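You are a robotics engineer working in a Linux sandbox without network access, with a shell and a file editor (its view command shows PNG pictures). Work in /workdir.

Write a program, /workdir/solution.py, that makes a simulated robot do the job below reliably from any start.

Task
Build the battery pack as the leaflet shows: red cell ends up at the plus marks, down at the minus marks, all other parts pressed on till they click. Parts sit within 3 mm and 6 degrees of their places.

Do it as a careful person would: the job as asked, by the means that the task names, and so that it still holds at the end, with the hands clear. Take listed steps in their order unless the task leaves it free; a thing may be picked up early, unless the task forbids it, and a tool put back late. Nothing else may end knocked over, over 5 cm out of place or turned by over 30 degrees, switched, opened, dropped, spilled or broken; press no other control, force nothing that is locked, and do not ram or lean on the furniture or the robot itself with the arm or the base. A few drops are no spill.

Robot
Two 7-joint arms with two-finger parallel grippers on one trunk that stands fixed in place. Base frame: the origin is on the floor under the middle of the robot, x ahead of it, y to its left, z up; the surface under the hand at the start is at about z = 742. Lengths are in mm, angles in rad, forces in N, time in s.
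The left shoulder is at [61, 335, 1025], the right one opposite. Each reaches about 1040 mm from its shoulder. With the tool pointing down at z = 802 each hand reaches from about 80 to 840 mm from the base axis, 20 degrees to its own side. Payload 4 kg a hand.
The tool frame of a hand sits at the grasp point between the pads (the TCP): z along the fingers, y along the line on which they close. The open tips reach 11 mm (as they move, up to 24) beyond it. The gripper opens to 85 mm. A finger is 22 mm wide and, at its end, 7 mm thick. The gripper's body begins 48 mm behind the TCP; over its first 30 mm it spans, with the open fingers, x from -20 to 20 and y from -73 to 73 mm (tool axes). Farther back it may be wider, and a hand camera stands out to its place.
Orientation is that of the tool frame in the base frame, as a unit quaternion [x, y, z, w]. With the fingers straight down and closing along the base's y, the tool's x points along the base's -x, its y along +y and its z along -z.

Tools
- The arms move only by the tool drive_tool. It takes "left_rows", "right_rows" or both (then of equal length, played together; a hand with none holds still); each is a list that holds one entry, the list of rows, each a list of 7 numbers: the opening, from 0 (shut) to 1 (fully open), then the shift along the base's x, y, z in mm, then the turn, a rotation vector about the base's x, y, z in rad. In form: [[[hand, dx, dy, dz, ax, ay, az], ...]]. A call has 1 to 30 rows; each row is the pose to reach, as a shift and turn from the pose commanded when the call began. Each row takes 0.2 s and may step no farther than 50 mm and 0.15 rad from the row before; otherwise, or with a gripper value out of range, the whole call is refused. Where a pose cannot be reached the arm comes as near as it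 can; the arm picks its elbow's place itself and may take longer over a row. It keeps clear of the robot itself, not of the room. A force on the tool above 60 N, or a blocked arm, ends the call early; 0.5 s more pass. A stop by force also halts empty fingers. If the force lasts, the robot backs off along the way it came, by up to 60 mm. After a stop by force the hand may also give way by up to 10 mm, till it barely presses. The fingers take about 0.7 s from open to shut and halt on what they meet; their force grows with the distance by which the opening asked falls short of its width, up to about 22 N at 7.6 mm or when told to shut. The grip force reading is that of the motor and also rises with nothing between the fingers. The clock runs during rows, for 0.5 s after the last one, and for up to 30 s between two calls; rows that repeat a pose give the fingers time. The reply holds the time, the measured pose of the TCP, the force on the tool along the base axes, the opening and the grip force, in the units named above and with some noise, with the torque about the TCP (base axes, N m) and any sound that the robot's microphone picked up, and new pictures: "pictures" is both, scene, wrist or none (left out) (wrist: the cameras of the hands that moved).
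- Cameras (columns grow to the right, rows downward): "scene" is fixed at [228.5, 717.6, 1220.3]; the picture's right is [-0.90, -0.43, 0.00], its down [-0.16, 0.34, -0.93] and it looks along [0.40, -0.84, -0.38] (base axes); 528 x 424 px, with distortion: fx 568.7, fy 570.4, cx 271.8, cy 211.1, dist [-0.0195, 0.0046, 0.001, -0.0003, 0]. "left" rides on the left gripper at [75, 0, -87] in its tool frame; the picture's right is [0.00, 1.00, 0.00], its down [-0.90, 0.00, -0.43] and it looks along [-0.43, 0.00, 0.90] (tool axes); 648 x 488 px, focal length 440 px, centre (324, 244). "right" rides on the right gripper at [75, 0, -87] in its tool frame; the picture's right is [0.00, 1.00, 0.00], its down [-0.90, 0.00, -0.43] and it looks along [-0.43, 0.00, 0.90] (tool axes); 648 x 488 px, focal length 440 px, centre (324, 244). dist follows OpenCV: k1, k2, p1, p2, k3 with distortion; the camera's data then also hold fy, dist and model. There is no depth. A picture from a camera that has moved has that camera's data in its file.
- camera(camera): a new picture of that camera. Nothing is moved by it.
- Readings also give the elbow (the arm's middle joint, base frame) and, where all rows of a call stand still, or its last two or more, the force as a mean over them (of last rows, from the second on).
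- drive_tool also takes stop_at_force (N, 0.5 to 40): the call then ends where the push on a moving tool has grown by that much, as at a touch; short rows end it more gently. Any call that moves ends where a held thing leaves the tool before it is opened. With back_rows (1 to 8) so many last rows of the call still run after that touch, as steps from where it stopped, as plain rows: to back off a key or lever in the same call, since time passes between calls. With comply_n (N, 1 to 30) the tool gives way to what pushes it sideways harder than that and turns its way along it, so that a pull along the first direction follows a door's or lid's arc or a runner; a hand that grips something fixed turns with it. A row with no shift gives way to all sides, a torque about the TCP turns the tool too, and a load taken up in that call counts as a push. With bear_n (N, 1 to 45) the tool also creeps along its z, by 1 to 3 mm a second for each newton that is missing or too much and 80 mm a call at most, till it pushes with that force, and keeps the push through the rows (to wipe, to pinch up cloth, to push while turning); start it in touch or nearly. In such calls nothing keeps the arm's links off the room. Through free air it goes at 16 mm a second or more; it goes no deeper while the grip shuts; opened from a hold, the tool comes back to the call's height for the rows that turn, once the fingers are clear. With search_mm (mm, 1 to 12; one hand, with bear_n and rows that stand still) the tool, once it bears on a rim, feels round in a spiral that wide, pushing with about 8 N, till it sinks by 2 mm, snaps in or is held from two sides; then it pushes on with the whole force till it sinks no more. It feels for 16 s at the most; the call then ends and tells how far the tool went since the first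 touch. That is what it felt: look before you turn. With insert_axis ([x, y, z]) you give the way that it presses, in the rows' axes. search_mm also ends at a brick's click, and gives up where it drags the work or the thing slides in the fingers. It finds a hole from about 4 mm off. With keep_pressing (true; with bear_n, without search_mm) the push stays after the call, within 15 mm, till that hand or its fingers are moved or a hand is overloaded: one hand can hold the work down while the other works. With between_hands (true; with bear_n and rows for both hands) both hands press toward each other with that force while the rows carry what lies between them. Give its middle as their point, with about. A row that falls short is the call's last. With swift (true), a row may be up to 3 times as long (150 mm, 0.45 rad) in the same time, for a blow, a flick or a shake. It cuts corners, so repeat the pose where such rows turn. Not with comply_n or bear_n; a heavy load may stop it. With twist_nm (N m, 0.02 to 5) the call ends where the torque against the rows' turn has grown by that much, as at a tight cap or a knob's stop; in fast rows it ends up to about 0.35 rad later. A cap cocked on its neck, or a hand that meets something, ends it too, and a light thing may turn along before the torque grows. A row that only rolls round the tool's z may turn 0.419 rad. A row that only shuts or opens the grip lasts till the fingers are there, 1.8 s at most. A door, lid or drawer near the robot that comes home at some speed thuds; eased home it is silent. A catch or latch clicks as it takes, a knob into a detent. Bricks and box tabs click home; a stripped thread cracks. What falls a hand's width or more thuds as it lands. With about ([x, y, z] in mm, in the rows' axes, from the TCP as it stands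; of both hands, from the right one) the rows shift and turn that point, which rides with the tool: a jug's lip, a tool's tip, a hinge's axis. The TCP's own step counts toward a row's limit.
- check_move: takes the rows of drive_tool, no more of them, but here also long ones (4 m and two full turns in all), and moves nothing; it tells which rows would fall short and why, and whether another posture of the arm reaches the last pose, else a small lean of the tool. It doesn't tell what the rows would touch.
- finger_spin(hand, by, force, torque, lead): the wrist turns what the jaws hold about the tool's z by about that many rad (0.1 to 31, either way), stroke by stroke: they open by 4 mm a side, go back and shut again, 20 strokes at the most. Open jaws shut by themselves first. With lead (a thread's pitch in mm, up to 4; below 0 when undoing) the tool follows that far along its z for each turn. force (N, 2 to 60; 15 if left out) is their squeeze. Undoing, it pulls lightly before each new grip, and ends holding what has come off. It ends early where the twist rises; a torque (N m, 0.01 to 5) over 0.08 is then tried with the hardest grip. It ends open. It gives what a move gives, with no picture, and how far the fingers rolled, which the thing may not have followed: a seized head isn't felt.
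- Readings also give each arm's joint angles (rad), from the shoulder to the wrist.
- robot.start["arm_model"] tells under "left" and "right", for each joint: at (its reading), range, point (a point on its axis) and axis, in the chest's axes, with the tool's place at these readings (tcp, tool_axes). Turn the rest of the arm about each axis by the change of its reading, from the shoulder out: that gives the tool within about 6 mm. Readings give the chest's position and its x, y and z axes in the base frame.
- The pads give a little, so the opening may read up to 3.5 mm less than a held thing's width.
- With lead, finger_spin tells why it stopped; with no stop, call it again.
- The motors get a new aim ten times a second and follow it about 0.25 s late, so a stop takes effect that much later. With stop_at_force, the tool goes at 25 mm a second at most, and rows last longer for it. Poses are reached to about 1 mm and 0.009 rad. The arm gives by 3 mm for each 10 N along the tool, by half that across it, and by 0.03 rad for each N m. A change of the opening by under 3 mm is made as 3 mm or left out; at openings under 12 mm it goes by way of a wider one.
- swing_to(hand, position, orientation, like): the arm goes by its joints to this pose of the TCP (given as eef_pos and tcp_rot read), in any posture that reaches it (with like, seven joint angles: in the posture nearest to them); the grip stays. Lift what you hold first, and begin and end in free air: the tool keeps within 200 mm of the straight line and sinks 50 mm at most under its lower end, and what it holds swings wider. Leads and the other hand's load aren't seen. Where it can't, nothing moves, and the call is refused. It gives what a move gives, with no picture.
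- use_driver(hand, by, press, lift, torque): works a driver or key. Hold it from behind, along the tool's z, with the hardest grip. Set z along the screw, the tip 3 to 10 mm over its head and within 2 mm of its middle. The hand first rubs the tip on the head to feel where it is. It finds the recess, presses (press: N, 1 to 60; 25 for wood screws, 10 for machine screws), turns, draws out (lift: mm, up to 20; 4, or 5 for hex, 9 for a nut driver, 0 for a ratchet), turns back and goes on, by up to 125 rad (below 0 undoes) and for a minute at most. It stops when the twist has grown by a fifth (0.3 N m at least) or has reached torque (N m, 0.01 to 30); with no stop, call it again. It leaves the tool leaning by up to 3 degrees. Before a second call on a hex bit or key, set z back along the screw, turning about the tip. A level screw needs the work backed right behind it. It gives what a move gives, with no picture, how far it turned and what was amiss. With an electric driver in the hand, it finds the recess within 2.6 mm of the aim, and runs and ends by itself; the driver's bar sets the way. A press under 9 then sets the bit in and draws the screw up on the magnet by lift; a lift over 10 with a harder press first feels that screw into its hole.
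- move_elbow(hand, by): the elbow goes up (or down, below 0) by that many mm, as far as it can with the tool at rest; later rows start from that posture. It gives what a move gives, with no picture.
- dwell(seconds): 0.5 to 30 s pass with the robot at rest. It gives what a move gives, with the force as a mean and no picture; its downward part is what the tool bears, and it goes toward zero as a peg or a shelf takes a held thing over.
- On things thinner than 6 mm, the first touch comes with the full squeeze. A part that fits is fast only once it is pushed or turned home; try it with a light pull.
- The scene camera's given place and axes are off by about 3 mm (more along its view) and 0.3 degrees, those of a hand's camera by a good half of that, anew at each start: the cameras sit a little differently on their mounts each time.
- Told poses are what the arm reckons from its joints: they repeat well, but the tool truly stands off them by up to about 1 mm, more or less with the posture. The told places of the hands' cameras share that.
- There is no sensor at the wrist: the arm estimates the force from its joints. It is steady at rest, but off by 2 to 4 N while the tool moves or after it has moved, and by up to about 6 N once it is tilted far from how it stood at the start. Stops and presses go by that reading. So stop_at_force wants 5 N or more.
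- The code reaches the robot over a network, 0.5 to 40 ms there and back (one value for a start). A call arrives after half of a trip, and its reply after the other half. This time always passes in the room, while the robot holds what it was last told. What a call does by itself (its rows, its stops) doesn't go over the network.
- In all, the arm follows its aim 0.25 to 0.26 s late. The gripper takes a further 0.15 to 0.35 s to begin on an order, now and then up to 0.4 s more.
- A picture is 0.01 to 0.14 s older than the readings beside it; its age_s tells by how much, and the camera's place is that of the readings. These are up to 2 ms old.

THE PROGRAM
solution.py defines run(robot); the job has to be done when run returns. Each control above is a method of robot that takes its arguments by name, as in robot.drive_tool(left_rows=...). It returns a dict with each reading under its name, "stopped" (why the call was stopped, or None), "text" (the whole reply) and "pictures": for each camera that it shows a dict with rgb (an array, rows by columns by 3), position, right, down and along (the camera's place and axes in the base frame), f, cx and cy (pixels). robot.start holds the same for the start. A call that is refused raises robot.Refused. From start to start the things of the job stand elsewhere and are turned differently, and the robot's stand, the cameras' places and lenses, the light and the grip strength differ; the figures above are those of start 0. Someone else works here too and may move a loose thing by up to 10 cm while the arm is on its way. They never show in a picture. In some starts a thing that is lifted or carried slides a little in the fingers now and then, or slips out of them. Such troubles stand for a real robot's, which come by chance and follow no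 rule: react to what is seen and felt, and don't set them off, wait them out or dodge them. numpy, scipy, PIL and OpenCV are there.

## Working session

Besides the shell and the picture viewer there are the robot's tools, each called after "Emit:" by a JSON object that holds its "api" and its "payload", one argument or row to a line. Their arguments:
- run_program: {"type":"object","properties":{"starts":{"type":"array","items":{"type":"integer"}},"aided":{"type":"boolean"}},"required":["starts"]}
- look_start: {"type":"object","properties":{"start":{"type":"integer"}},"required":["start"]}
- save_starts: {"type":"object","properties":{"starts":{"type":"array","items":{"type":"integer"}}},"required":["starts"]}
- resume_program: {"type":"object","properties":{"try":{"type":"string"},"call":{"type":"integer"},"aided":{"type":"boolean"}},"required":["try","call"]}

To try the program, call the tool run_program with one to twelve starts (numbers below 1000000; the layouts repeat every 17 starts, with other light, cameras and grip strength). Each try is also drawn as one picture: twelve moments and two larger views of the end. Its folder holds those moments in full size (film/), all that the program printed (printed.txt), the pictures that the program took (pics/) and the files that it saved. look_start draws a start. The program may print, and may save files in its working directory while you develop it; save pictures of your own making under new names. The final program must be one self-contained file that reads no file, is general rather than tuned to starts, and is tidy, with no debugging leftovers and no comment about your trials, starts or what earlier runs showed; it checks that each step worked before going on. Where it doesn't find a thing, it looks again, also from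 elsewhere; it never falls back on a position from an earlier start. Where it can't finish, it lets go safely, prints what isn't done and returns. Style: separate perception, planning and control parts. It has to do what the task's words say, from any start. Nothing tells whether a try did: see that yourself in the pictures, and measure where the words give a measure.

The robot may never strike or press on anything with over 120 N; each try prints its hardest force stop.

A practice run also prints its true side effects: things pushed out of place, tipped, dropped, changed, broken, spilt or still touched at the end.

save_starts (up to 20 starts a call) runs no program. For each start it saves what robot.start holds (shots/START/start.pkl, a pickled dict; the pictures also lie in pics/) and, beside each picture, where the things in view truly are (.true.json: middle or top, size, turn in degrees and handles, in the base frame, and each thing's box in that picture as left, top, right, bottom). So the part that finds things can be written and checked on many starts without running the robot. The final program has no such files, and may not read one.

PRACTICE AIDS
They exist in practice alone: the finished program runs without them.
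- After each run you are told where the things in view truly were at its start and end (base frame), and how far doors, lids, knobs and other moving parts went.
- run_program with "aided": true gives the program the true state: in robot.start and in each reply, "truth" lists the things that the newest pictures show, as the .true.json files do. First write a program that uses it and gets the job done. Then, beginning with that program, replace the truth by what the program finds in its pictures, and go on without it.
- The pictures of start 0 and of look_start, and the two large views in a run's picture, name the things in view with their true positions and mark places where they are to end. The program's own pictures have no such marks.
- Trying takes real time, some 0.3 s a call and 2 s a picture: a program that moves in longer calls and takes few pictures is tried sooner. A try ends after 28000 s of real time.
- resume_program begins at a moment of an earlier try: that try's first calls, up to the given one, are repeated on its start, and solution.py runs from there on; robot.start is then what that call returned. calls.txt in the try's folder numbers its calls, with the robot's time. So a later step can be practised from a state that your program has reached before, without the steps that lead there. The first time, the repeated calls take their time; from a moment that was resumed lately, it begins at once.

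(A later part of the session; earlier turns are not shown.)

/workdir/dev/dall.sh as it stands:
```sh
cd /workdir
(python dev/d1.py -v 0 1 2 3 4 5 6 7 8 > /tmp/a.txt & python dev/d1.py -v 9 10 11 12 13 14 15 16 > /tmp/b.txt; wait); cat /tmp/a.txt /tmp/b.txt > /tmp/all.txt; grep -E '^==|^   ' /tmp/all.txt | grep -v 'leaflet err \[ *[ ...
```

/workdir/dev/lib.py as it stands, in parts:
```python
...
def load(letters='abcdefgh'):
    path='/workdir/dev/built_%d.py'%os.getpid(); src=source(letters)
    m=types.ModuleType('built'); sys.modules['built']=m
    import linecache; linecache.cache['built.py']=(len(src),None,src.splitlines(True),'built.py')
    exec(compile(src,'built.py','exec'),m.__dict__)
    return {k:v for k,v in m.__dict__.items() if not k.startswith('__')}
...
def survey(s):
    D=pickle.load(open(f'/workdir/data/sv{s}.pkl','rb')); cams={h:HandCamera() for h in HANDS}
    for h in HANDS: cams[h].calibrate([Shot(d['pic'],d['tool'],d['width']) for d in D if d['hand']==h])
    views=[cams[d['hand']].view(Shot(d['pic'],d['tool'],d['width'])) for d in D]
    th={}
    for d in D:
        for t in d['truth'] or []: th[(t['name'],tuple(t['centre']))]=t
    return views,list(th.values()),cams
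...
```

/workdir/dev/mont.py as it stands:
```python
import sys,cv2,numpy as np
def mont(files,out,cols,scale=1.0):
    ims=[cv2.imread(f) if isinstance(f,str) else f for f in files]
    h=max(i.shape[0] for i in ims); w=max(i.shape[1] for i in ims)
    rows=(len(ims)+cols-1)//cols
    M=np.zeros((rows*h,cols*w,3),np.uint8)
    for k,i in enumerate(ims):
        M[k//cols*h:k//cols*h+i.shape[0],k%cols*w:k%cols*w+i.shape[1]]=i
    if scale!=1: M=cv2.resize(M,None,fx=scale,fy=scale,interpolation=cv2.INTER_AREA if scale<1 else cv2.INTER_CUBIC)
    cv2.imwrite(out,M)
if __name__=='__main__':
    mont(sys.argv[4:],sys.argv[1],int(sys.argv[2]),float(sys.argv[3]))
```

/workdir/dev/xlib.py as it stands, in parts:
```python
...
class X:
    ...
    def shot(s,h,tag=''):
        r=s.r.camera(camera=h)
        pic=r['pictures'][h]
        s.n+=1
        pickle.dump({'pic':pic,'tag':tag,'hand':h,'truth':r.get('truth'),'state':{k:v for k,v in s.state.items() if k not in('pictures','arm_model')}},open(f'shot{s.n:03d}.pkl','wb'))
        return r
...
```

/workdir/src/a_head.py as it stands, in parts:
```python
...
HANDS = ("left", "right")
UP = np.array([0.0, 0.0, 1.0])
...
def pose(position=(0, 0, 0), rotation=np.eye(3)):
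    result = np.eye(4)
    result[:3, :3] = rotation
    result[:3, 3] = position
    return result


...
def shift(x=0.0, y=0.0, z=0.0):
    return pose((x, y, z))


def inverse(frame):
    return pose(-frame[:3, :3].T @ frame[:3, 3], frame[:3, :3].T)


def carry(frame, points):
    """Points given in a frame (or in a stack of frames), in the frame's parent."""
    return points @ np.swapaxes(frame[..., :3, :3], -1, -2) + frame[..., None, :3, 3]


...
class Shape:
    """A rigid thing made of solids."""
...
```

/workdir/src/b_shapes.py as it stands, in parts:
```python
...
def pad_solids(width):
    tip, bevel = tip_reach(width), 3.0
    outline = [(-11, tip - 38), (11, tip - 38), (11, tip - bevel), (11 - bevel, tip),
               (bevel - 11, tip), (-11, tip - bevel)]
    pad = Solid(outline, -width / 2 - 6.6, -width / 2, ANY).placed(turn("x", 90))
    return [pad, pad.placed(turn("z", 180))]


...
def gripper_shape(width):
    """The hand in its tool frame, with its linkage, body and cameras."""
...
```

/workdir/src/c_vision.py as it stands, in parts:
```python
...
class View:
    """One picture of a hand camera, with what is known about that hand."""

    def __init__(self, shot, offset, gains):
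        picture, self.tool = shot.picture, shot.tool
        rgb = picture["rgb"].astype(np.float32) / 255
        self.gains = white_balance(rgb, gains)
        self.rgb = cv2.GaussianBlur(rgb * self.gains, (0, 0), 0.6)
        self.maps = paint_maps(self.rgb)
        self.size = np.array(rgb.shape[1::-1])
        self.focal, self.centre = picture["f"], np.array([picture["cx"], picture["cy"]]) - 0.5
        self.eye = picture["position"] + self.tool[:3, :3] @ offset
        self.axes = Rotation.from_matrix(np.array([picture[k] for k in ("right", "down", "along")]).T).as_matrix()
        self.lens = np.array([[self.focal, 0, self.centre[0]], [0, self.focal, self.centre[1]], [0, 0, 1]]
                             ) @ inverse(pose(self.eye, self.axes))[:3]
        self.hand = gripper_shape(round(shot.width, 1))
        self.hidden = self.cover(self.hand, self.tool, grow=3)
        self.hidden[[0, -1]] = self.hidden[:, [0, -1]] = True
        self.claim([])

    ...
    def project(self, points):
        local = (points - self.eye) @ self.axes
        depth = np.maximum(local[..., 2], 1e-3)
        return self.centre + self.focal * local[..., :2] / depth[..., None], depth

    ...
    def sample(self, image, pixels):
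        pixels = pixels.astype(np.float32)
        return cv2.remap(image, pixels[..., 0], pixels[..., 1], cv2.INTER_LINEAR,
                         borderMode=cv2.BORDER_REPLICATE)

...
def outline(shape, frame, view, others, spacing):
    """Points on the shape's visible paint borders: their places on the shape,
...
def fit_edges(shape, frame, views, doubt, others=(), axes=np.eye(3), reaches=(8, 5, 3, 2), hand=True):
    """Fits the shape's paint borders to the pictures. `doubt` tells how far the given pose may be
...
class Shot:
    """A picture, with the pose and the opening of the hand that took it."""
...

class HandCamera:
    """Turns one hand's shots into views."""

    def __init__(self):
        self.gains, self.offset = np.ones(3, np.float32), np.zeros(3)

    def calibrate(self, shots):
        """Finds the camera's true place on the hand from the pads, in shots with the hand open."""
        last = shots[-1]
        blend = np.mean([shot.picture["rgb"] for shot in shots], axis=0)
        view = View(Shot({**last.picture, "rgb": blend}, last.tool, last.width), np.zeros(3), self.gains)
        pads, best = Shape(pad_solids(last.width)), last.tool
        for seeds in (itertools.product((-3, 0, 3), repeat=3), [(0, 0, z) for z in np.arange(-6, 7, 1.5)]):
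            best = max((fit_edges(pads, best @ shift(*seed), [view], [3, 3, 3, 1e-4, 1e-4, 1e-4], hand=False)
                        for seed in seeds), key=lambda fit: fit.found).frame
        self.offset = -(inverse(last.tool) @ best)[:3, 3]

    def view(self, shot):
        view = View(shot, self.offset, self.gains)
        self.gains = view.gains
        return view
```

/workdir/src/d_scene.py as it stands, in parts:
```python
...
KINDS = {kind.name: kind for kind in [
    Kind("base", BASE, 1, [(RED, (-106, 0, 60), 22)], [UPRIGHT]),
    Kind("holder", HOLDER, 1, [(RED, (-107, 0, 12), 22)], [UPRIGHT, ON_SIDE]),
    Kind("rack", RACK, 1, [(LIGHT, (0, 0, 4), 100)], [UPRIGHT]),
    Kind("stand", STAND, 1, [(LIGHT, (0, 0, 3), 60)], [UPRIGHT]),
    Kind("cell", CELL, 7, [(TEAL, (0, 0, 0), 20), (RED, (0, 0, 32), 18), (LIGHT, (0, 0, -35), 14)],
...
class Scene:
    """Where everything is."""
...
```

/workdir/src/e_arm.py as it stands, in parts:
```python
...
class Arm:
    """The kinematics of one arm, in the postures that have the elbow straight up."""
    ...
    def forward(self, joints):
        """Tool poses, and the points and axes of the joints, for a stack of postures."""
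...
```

View /workdir/dev/m1.png

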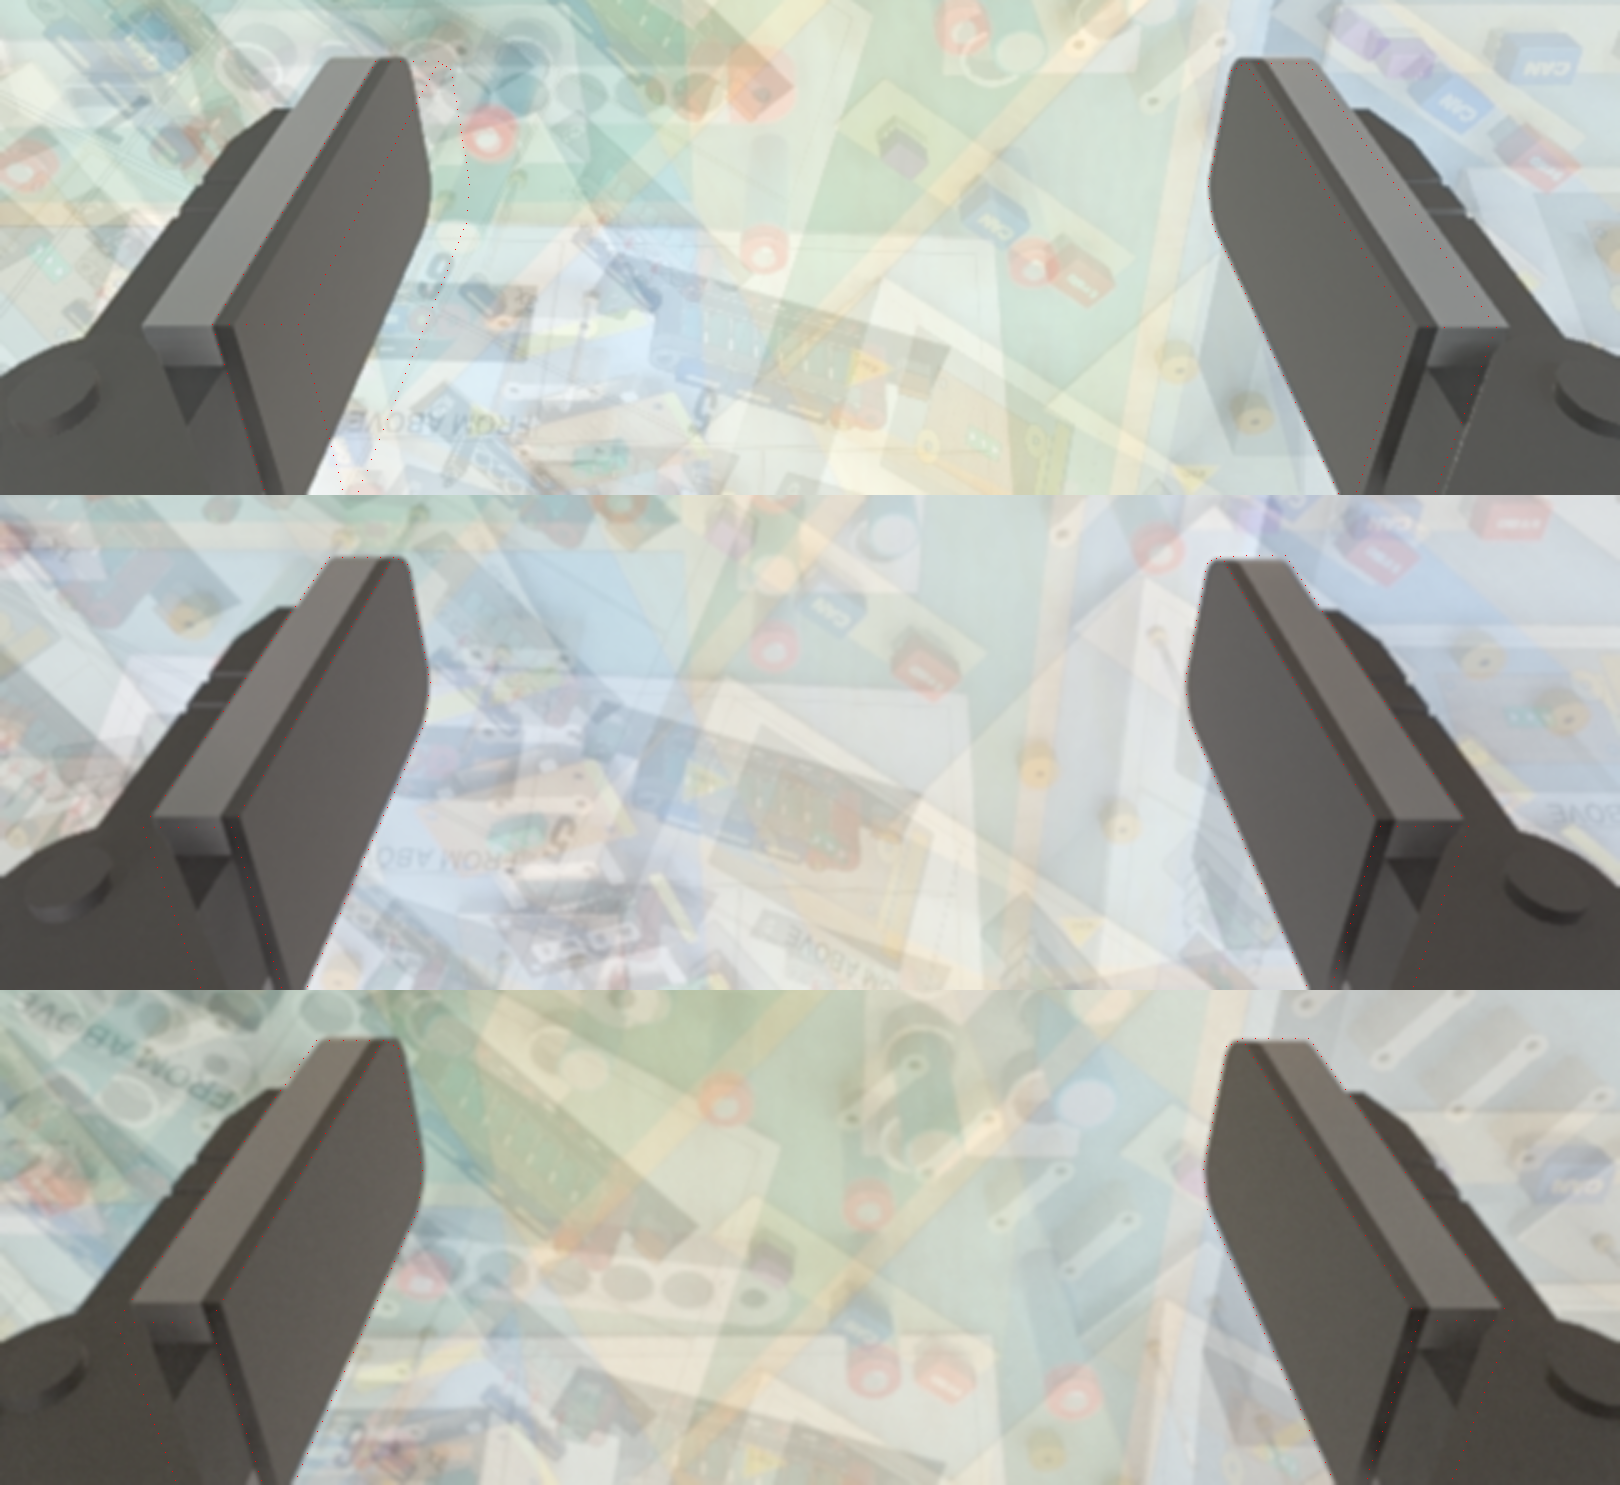

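```bash
cd /workdir && python - <<'EOF'
s=open('src/c_vision.py').read()
a=s.index('class HandCamera:')
s=s[:a]+'''class HandCamera:
    """Turns one hand's shots into views."""

    def __init__(self):
        self.gains, self.mount = np.ones(3, np.float32), np.eye(4)

    def calibrate(self, shots):
        """Finds how the camera really sits on the hand from the dark pads, in shots with the hand open."""
        last = shots[-1]
        blend = np.mean([shot.picture["rgb"] for shot in shots], axis=0)
        view = View(Shot({**last.picture, "rgb": blend}, last.tool, last.width), np.eye(4), self.gains)
        pads = Shape(pad_solids(last.width))
        points, normals, _, _ = outline(pads, last.tool, view, [], 6.0)
        offsets = np.mgrid[-6:6.1:0.6, -6:6.1:0.6, -10:10.1:1].reshape(3, -1).T @ view.axes.T
        pixels, _ = view.project(carry(last.tool, points) + offsets[:, None])
        brightness = cv2.GaussianBlur(view.rgb.mean(axis=2), (0, 0), 1.5)
        contrast = view.sample(brightness, pixels + 2 * normals) - view.sample(brightness, pixels - 2 * normals)
        seen = fit_edges(pads, shift(*offsets[contrast.sum(axis=1).argmax()]) @ last.tool, [view],
                         [3, 3, 3, 1e-4, 1e-4, 0.005], axes=view.axes, reaches=(5, 3, 2), hand=False)
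        self.mount = inverse(seen.frame) @ last.tool

    def view(self, shot):
        view = View(shot, self.mount, self.gains)
        self.gains = view.gains
        return view
'''
s=s.replace('def __init__(self, shot, offset, gains):','def __init__(self, shot, mount, gains):')
a=s.index('        self.eye = picture["position"]'); b=s.index('        self.hand = gripper_shape(')
s=s[:a]+'''        axes = Rotation.from_matrix(np.array([picture[k] for k in ("right", "down", "along")]).T).as_matrix()
        camera = self.tool @ mount @ inverse(self.tool) @ pose(picture["position"], axes)
        self.eye, self.axes = camera[:3, 3], camera[:3, :3]
        self.lens = np.vstack([np.c_[self.focal * np.eye(2), self.centre], UP]) @ inverse(camera)[:3]
'''+s[b:]
open('src/c_vision.py','w').write(s)
EOF
python dev/b1.py 6 9 15 0 1 3 4 5 > /tmp/c.txt & python dev/b1.py 7 16 2 8 10 11 12 13 14; wait; cat /tmp/c.txt
```

```text
7 | 2.66  | 1.21 [-0.65 -0.13  0.24] [ 0.74  1.52 -0.06] | 0.49 [-0.52  0.33 -0.52  0.09  0.33 -0.11] [ 10.63  -5.78 -12.66   0.06   0.04   0.14]
16 | 1.26  | 0.64 [ 0.21 -0.22  0.13] [ 0.43 -0.36  0.21] | 0.49 [-0.22  0.64  0.01  0.22 -0.1   0.15] [-3.24 -1.99  4.96 -0.05 -0.    0.05]
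2 | 1.20  | 0.65 [ 0.35 -0.21 -0.01] [ 0.2  -0.41  0.04] | 0.48 [ 1.39 -0.05  1.41  0.12 -0.26  0.01] [-3.52 -2.47  6.23 -0.12  0.09 -0.03]
8 | 1.48  | 0.72 [ 0.39 -0.07 -0.17] [-0.18 -0.74 -0.11] | 0.51 [-3.27 -0.56 -0.01 -0.11  0.76 -0.3 ] [-3.42  2.43  6.71  0.12 -0.23 -0.02]
10 | 1.45  | 0.68 [ 0.26 -0.09 -0.12] [-0.22 -0.75  0.18] | 0.51 [ 1.18 -0.66  0.2  -0.07 -0.13 -0.14] [-3.77  2.11  4.57  0.09 -0.1   0.19]
11 | 1.31  | 0.76 [ 0.15 -0.13 -0.07] [ 0.3  -0.47  0.09] | 0.50 [-0.4  -0.75  0.93 -0.03  0.   -0.1 ] [-3.64 -1.08  5.51 -0.04 -0.05 -0.12]
12 | 1.15  | 0.80 [ 0.22 -0.13  0.1 ] [-0.25 -0.47  0.14] | 0.49 [-0.54  2.09  0.97  0.25  0.08  0.12] [-3.1   2.79  6.29  0.06  0.06  0.12]
13 | 0.59  | 0.46 [ 0.28 -0.02  0.06] [ 0.03 -0.1  -0.04] | 0.45 [-1.35 -0.35 -1.62  0.1   0.28  0.08] [-0.14  0.43  0.7   0.09 -0.1  -0.04]
14 | 0.58  | 0.51 [ 0.1  -0.08 -0.03] [ 0.04 -0.03  0.06] | 0.50 [-1.35  1.08  1.73  0.25  0.1   0.09] [ 0.4  -0.33  1.93 -0.01 -0.11  0.05]
6 | 1.30  | 0.71 [-0.01  0.06  0.  ] [-0.31 -0.54 -0.02] | 0.48 [ 0.41  1.18  0.81  0.06  0.1  -0.04] [-5.49  1.82  4.74 -0.12  0.35  0.03]
9 | 1.36  | 0.79 [ 0.15 -0.11 -0.18] [ 0.08 -0.58  0.05] | 0.53 [-2.77  1.68  2.15  0.31  0.38 -0.08] [-3.47  2.9   6.72  0.4  -0.05  0.05]
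15 | 1.29  | 0.71 [ 0.3  -0.11 -0.2 ] [-0.22 -0.64 -0.16] | 0.53 [ 3.51 -2.59 -1.13 -0.43 -0.37 -0.54] [-3.69  2.37  6.1   0.02 -0.08 -0.16]
0 | 1.45  | 0.71 [ 0.23 -0.15  0.22] [-0.26 -0.68  0.16] | 0.49 [ 0.17  0.05  0.98  0.04 -0.04  0.13] [-4.59  1.91  5.53 -0.07  0.07  0.16]
1 | 1.02  | 0.77 [ 0.34 -0.03 -0.1 ] [-0.12 -0.39 -0.04] | 0.49 [ 1.59  1.6   0.27  0.37 -0.15 -0.13] [-2.85  1.91  5.96  0.1   0.05  0.02]
3 | 1.39  | 0.71 [ 0.49 -0.1  -0.09] [-0.36 -0.78 -0.3 ] | 0.51 [ 2.01 -1.28 -0.77 -0.03 -0.28 -0.1 ] [-3.13  1.38  5.89 -0.19 -0.28 -0.26]
4 | 1.29  | 0.74 [ 0.53 -0.05 -0.04] [-0.21 -0.69 -0.05] | 0.45 [-1.41  0.98  0.45  0.29  0.28  0.1 ] [-3.55  1.55  6.17  0.   -0.14 -0.05]
5 | 1.60  | 0.80 [-0.02  0.09  0.14] [-0.11 -0.7   0.12] | 0.51 [ 0.3   0.25  0.35 -0.05  0.12  0.06] [-1.74  2.04  5.88  0.02 -0.57 -0.02]
```

```bash
cd /workdir && sed -i 's/points, normals, _, _ = outline(pads, last.tool, view, \[\], 6.0)/points, normals, _, _ = outline(pads, last.tool, view, [(view.hand, last.tool)], 4.0)/' src/c_vision.py
python dev/b1.py 6 9 15 0 1 3 4 5 > /tmp/c.txt & python dev/b1.py 7 16 2 8 10 11 12 13 14; wait; cat /tmp/c.txt
```

```text
7 | 0.61  | 0.46 [ 0.05  0.24 -0.12] [0.16 0.03 0.13] | 0.46 [-0.21  0.41  1.22  0.11  0.29 -0.12] [ 0.26 -0.46  1.08  0.1  -0.01  0.12]
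16 | 0.79  | 0.48 [ 0.12 -0.11  0.12] [-0.01  0.19 -0.07] | 0.47 [-0.34  0.87  0.44  0.25 -0.09  0.17] [ 1.06 -0.17  0.16 -0.04  0.02 -0.06]
2 | 0.79  | 0.47 [ 0.11 -0.07  0.07] [-0.01  0.22 -0.09] | 0.46 [ 1.33  0.01  1.25  0.14 -0.25  0.01] [ 0.81 -0.31  1.12 -0.06  0.1  -0.09]
8 | 0.62  | 0.52 [ 0.08  0.19 -0.44] [ 0.07 -0.07  0.03] | 0.50 [-0.93  0.02 -0.24 -0.04  0.37 -0.37] [ 0.83  0.18  1.97  0.09 -0.21  0.03]
10 | 0.56  | 0.47 [ 0.01  0.05 -0.11] [ 0.05 -0.05  0.17] | 0.46 [ 1.21 -0.76  0.69 -0.09 -0.14 -0.14] [ 0.81 -0.84  0.8  -0.07 -0.19  0.16]
11 | 0.65  | 0.48 [ 0.08 -0.03 -0.12] [-0.16  0.07 -0.23] | 0.46 [-0.31 -1.3   1.77 -0.08  0.   -0.14] [-0.27 -0.23  1.64 -0.22  0.1  -0.25]
12 | 0.72  | 0.52 [-0.03 -0.02  0.09] [-0.09  0.25  0.2 ] | 0.49 [-0.51  2.1   1.2   0.23  0.08  0.14] [1.22 0.68 1.41 0.01 0.06 0.22]
13 | 0.59  | 0.46 [ 0.29 -0.02  0.06] [ 0.03 -0.1  -0.04] | 0.45 [-1.37 -0.37 -1.64  0.1   0.28  0.08] [-0.14  0.43  0.7   0.09 -0.1  -0.04]
14 | 0.57  | 0.51 [ 0.09 -0.09 -0.03] [ 0.04 -0.03  0.06] | 0.49 [-1.53  1.17  1.71  0.27  0.12  0.11] [ 0.4  -0.36  1.86 -0.01 -0.11  0.05]
6 | 0.71  | 0.48 [-0.15  0.2  -0.05] [-0.1   0.14  0.1 ] | 0.47 [ 0.48  1.18  1.04  0.07  0.09 -0.05] [-1.   -0.22  0.07 -0.14  0.31  0.09]
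9 | 0.89  | 0.54 [ 0.05 -0.08 -0.19] [0.24 0.07 0.09] | 0.51 [-2.72  1.66  2.07  0.31  0.37 -0.09] [ 0.85  0.66  2.01  0.33 -0.07  0.13]
15 | 0.65  | 0.54 [ 0.07  0.09 -0.41] [-0.05  0.04 -0.11] | 0.53 [ 3.46 -2.48 -1.04 -0.41 -0.37 -0.53] [ 0.58  0.19  1.52 -0.01 -0.07 -0.1 ]
0 | 0.51  | 0.48 [ 0.03 -0.    0.14] [ 0.04 -0.    0.09] | 0.47 [ 0.06  0.01  1.12  0.04 -0.02  0.14] [ 0.04 -0.59  1.07 -0.05 -0.01  0.07]
1 | 0.94  | 0.52 [ 0.16  0.07 -0.11] [0.13 0.27 0.08] | 0.49 [ 1.62  1.6   0.74  0.37 -0.16 -0.13] [ 1.36 -0.27  1.66  0.07  0.04  0.07]
3 | 0.69  | 0.51 [ 0.23 -0.   -0.06] [-0.11 -0.09 -0.25] | 0.50 [ 2.03 -1.39 -0.89 -0.05 -0.28 -0.1 ] [ 0.89 -0.66  0.92 -0.2  -0.25 -0.25]
4 | 0.57  | 0.47 [ 0.18  0.06 -0.01] [ 0.09 -0.03  0.04] | 0.45 [-1.44  0.91  0.36  0.27  0.29  0.1 ] [ 0.65 -0.62  1.36 -0.02 -0.14  0.02]
5 | 0.71  | 0.46 [-0.06  0.15  0.06] [ 0.03 -0.14  0.07] | 0.46 [ 0.24 -0.36  1.37 -0.12  0.12  0.05] [ 0.16 -0.2   1.76 -0.01 -0.17  0.06]
```

```bash
cd /workdir
cat > dev/k1.py <<'EOF'
from lib import *
st=pickle.load(open('shots/0/start.pkl','rb'))
for h in HANDS:
    a=Arm(st,h); T,P,A=a.forward(np.zeros((1,7))); print(h); print(np.c_[P[0]-a.shoulder,A[0],st['arm_model'][h]['range']]); print(T[0]-pose(a.shoulder,np.zeros((3,3))), a.upper,a.fore,a.last)
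EOF
python dev/k1.py
```

```text
left
[[  -1.     -5.3  -128.4     0.      0.     -1.     -3.05    3.05]
 [  -1.01    0.09    0.     -0.      1.      0.     -2.2     2.2 ]
 [  -1.01    6.41  210.43   -0.     -0.      1.     -3.05    3.05]
 [  -1.08    0.09  420.72   -0.      1.     -0.      0.03    2.53]
 [  -1.13   -6.32  629.19   -0.      0.      1.     -3.05    3.05]
 [  -1.14   -6.46  735.14   -0.      1.     -0.     -2.04    2.04]
 [  -1.1    -6.66  902.54   -0.      0.      1.     -3.05    3.05]]
[[  -1.      0.     -0.     -1.1 ]
 [  -0.     -1.      0.     -6.62]
 [  -0.      0.      1.   1044.64]
 [   0.      0.      0.      0.  ]] 420.7355336406699 314.48614479382593 309.50014539578893
right
[[   2.2     4.9  -128.4     0.      0.      1.     -3.05    3.05]
 [   2.19   -0.47    0.     -0.      1.      0.     -2.2     2.2 ]
 [   2.19   -6.81  210.4    -0.     -0.     -1.     -3.05    3.05]
 [   2.17   -0.49  420.78   -0.      1.     -0.      0.03    2.53]
 [   2.2     5.92  629.2    -0.     -0.     -1.     -3.05    3.05]
 [   2.15    6.11  735.19   -0.      1.     -0.     -2.04    2.04]
 [   2.16    6.25  902.69   -0.     -0.     -1.     -3.05    3.05]]
[[  -1.      0.      0.      2.1 ]
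 [  -0.     -1.      0.      6.25]
 [   0.      0.      1.   1044.69]
 [   0.      0.      0.      0.  ]] 420.80834481324615 314.4711503219461 309.5000807754468
```

```bash
cd /workdir && ls -la . src dev && wc -l src/*
```

```text
.:
total 76
drwxr-xr-x  9 agent agent  4096 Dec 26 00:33 .
drwxr-xr-x 22 root  root   4096 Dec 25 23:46 ..
drwxr-xr-x  2 agent agent  4096 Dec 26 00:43 data
drwxr-xr-x  3 agent agent  4096 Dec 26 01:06 dev
drwxr-xr-x  2 agent agent  4096 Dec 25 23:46 pics
drwxr-xr-x 30 agent agent  4096 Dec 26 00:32 runs
drwxr-xr-x 19 agent agent  4096 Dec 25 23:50 shots
-rw-r--r--  1 agent agent 37317 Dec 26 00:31 solution.py
drwxr-xr-x  2 agent agent  4096 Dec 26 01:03 src
drwxr-xr-x  3 agent agent  4096 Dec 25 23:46 start0

dev:
total 8316
drwxr-xr-x 3 agent agent    4096 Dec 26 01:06 .
drwxr-xr-x 9 agent agent    4096 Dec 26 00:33 ..
drwxr-xr-x 2 agent agent    4096 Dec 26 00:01 __pycache__
-rw-r--r-- 1 agent agent    1818 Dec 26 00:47 b1.py
-rw-r--r-- 1 agent agent    1777 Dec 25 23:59 ba.py
-rw-r--r-- 1 agent agent     240 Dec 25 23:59 ba0.npy
-rw-r--r-- 1 agent agent     630 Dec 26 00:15 c1.py
-rw-r--r-- 1 agent agent    1219 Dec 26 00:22 cal.py
-rw-r--r-- 1 agent agent  751708 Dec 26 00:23 cal_cap.png
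-rw-r--r-- 1 agent agent  844428 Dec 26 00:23 cal_fuse.png
-rw-r--r-- 1 agent agent  820755 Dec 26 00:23 cal_link.png
-rw-r--r-- 1 agent agent  993398 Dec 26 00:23 cal_module.png
-rw-r--r-- 1 agent agent  361238 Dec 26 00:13 col.pkl
-rw-r--r-- 1 agent agent    2402 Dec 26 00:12 col.py
-rw-r--r-- 1 agent agent    1015 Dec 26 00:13 col2.py
-rw-r--r-- 1 agent agent    1643 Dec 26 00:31 cov.py
-rw-r--r-- 1 agent agent    1802 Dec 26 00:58 d1.py
-rw-r--r-- 1 agent agent     313 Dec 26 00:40 d2.py
-rw-r--r-- 1 agent agent     729 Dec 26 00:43 d3.py
-rw-r--r-- 1 agent agent     250 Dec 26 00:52 d4.py
-rw-r--r-- 1 agent agent     568 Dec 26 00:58 d5.py
-rw-r--r-- 1 agent agent     240 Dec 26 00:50 dall.sh
-rw-r--r-- 1 agent agent    1425 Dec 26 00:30 f1.py
-rw-r--r-- 1 agent agent     274 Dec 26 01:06 k1.py
-rw-r--r-- 1 agent agent     541 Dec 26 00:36 l1.py
-rw-r--r-- 1 agent agent    2236 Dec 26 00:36 lib.py
-rw-r--r-- 1 agent agent 1935935 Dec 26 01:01 m1.png
-rw-r--r-- 1 agent agent 2613305 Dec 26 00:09 m2.png
-rw-r--r-- 1 agent agent    1692 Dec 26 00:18 map.py
-rw-r--r-- 1 agent agent    1463 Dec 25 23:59 meas.py
-rw-r--r-- 1 agent agent     613 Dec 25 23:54 mont.py
-rw-r--r-- 1 agent agent     596 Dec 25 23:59 o1.py
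-rw-r--r-- 1 agent agent     481 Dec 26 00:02 o2.py
-rw-r--r-- 1 agent agent     479 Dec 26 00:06 o3.py
-rw-r--r-- 1 agent agent     596 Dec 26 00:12 o4.py
-rw-r--r-- 1 agent agent    1372 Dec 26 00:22 o5.py
-rw-r--r-- 1 agent agent     534 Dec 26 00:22 o6.py
-rw-r--r-- 1 agent agent    3555 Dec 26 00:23 o7.py
-rw-r--r-- 1 agent agent    1146 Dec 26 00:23 o8.py
-rw-r--r-- 1 agent agent    2066 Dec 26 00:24 o9.py
-rw-r--r-- 1 agent agent    1340 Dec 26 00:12 ov.py
-rw-r--r-- 1 agent agent    1155 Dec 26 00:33 p1.py
-rw-r--r-- 1 agent agent     545 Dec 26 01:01 p2.py
-rw-r--r-- 1 agent agent    1646 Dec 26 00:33 sd.py
-rw-r--r-- 1 agent agent     197 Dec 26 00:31 sv.py
-rw-r--r-- 1 agent agent     491 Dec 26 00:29 sw.py
-rw-r--r-- 1 agent agent     760 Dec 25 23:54 tab.py
-rw-r--r-- 1 agent agent     841 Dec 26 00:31 x_survey.py
-rw-r--r-- 1 agent agent    3202 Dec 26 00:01 xlib.py

src:
total 68
drwxr-xr-x 2 agent agent  4096 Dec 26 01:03 .
drwxr-xr-x 9 agent agent  4096 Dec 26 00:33 ..
-rw-r--r-- 1 agent agent  8097 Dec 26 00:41 a_head.py
-rw-r--r-- 1 agent agent  6212 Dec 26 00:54 b_shapes.py
-rw-r--r-- 1 agent agent 18425 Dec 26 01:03 c_vision.py
-rw-r--r-- 1 agent agent 11994 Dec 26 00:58 d_scene.py
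-rw-r--r-- 1 agent agent  4357 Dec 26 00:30 e_arm.py
-rw-r--r-- 1 agent agent  3060 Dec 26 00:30 g_rig.py
  184 src/a_head.py
  112 src/b_shapes.py
  340 src/c_vision.py
  216 src/d_scene.py
   77 src/e_arm.py
   69 src/g_rig.py
  998 total
```

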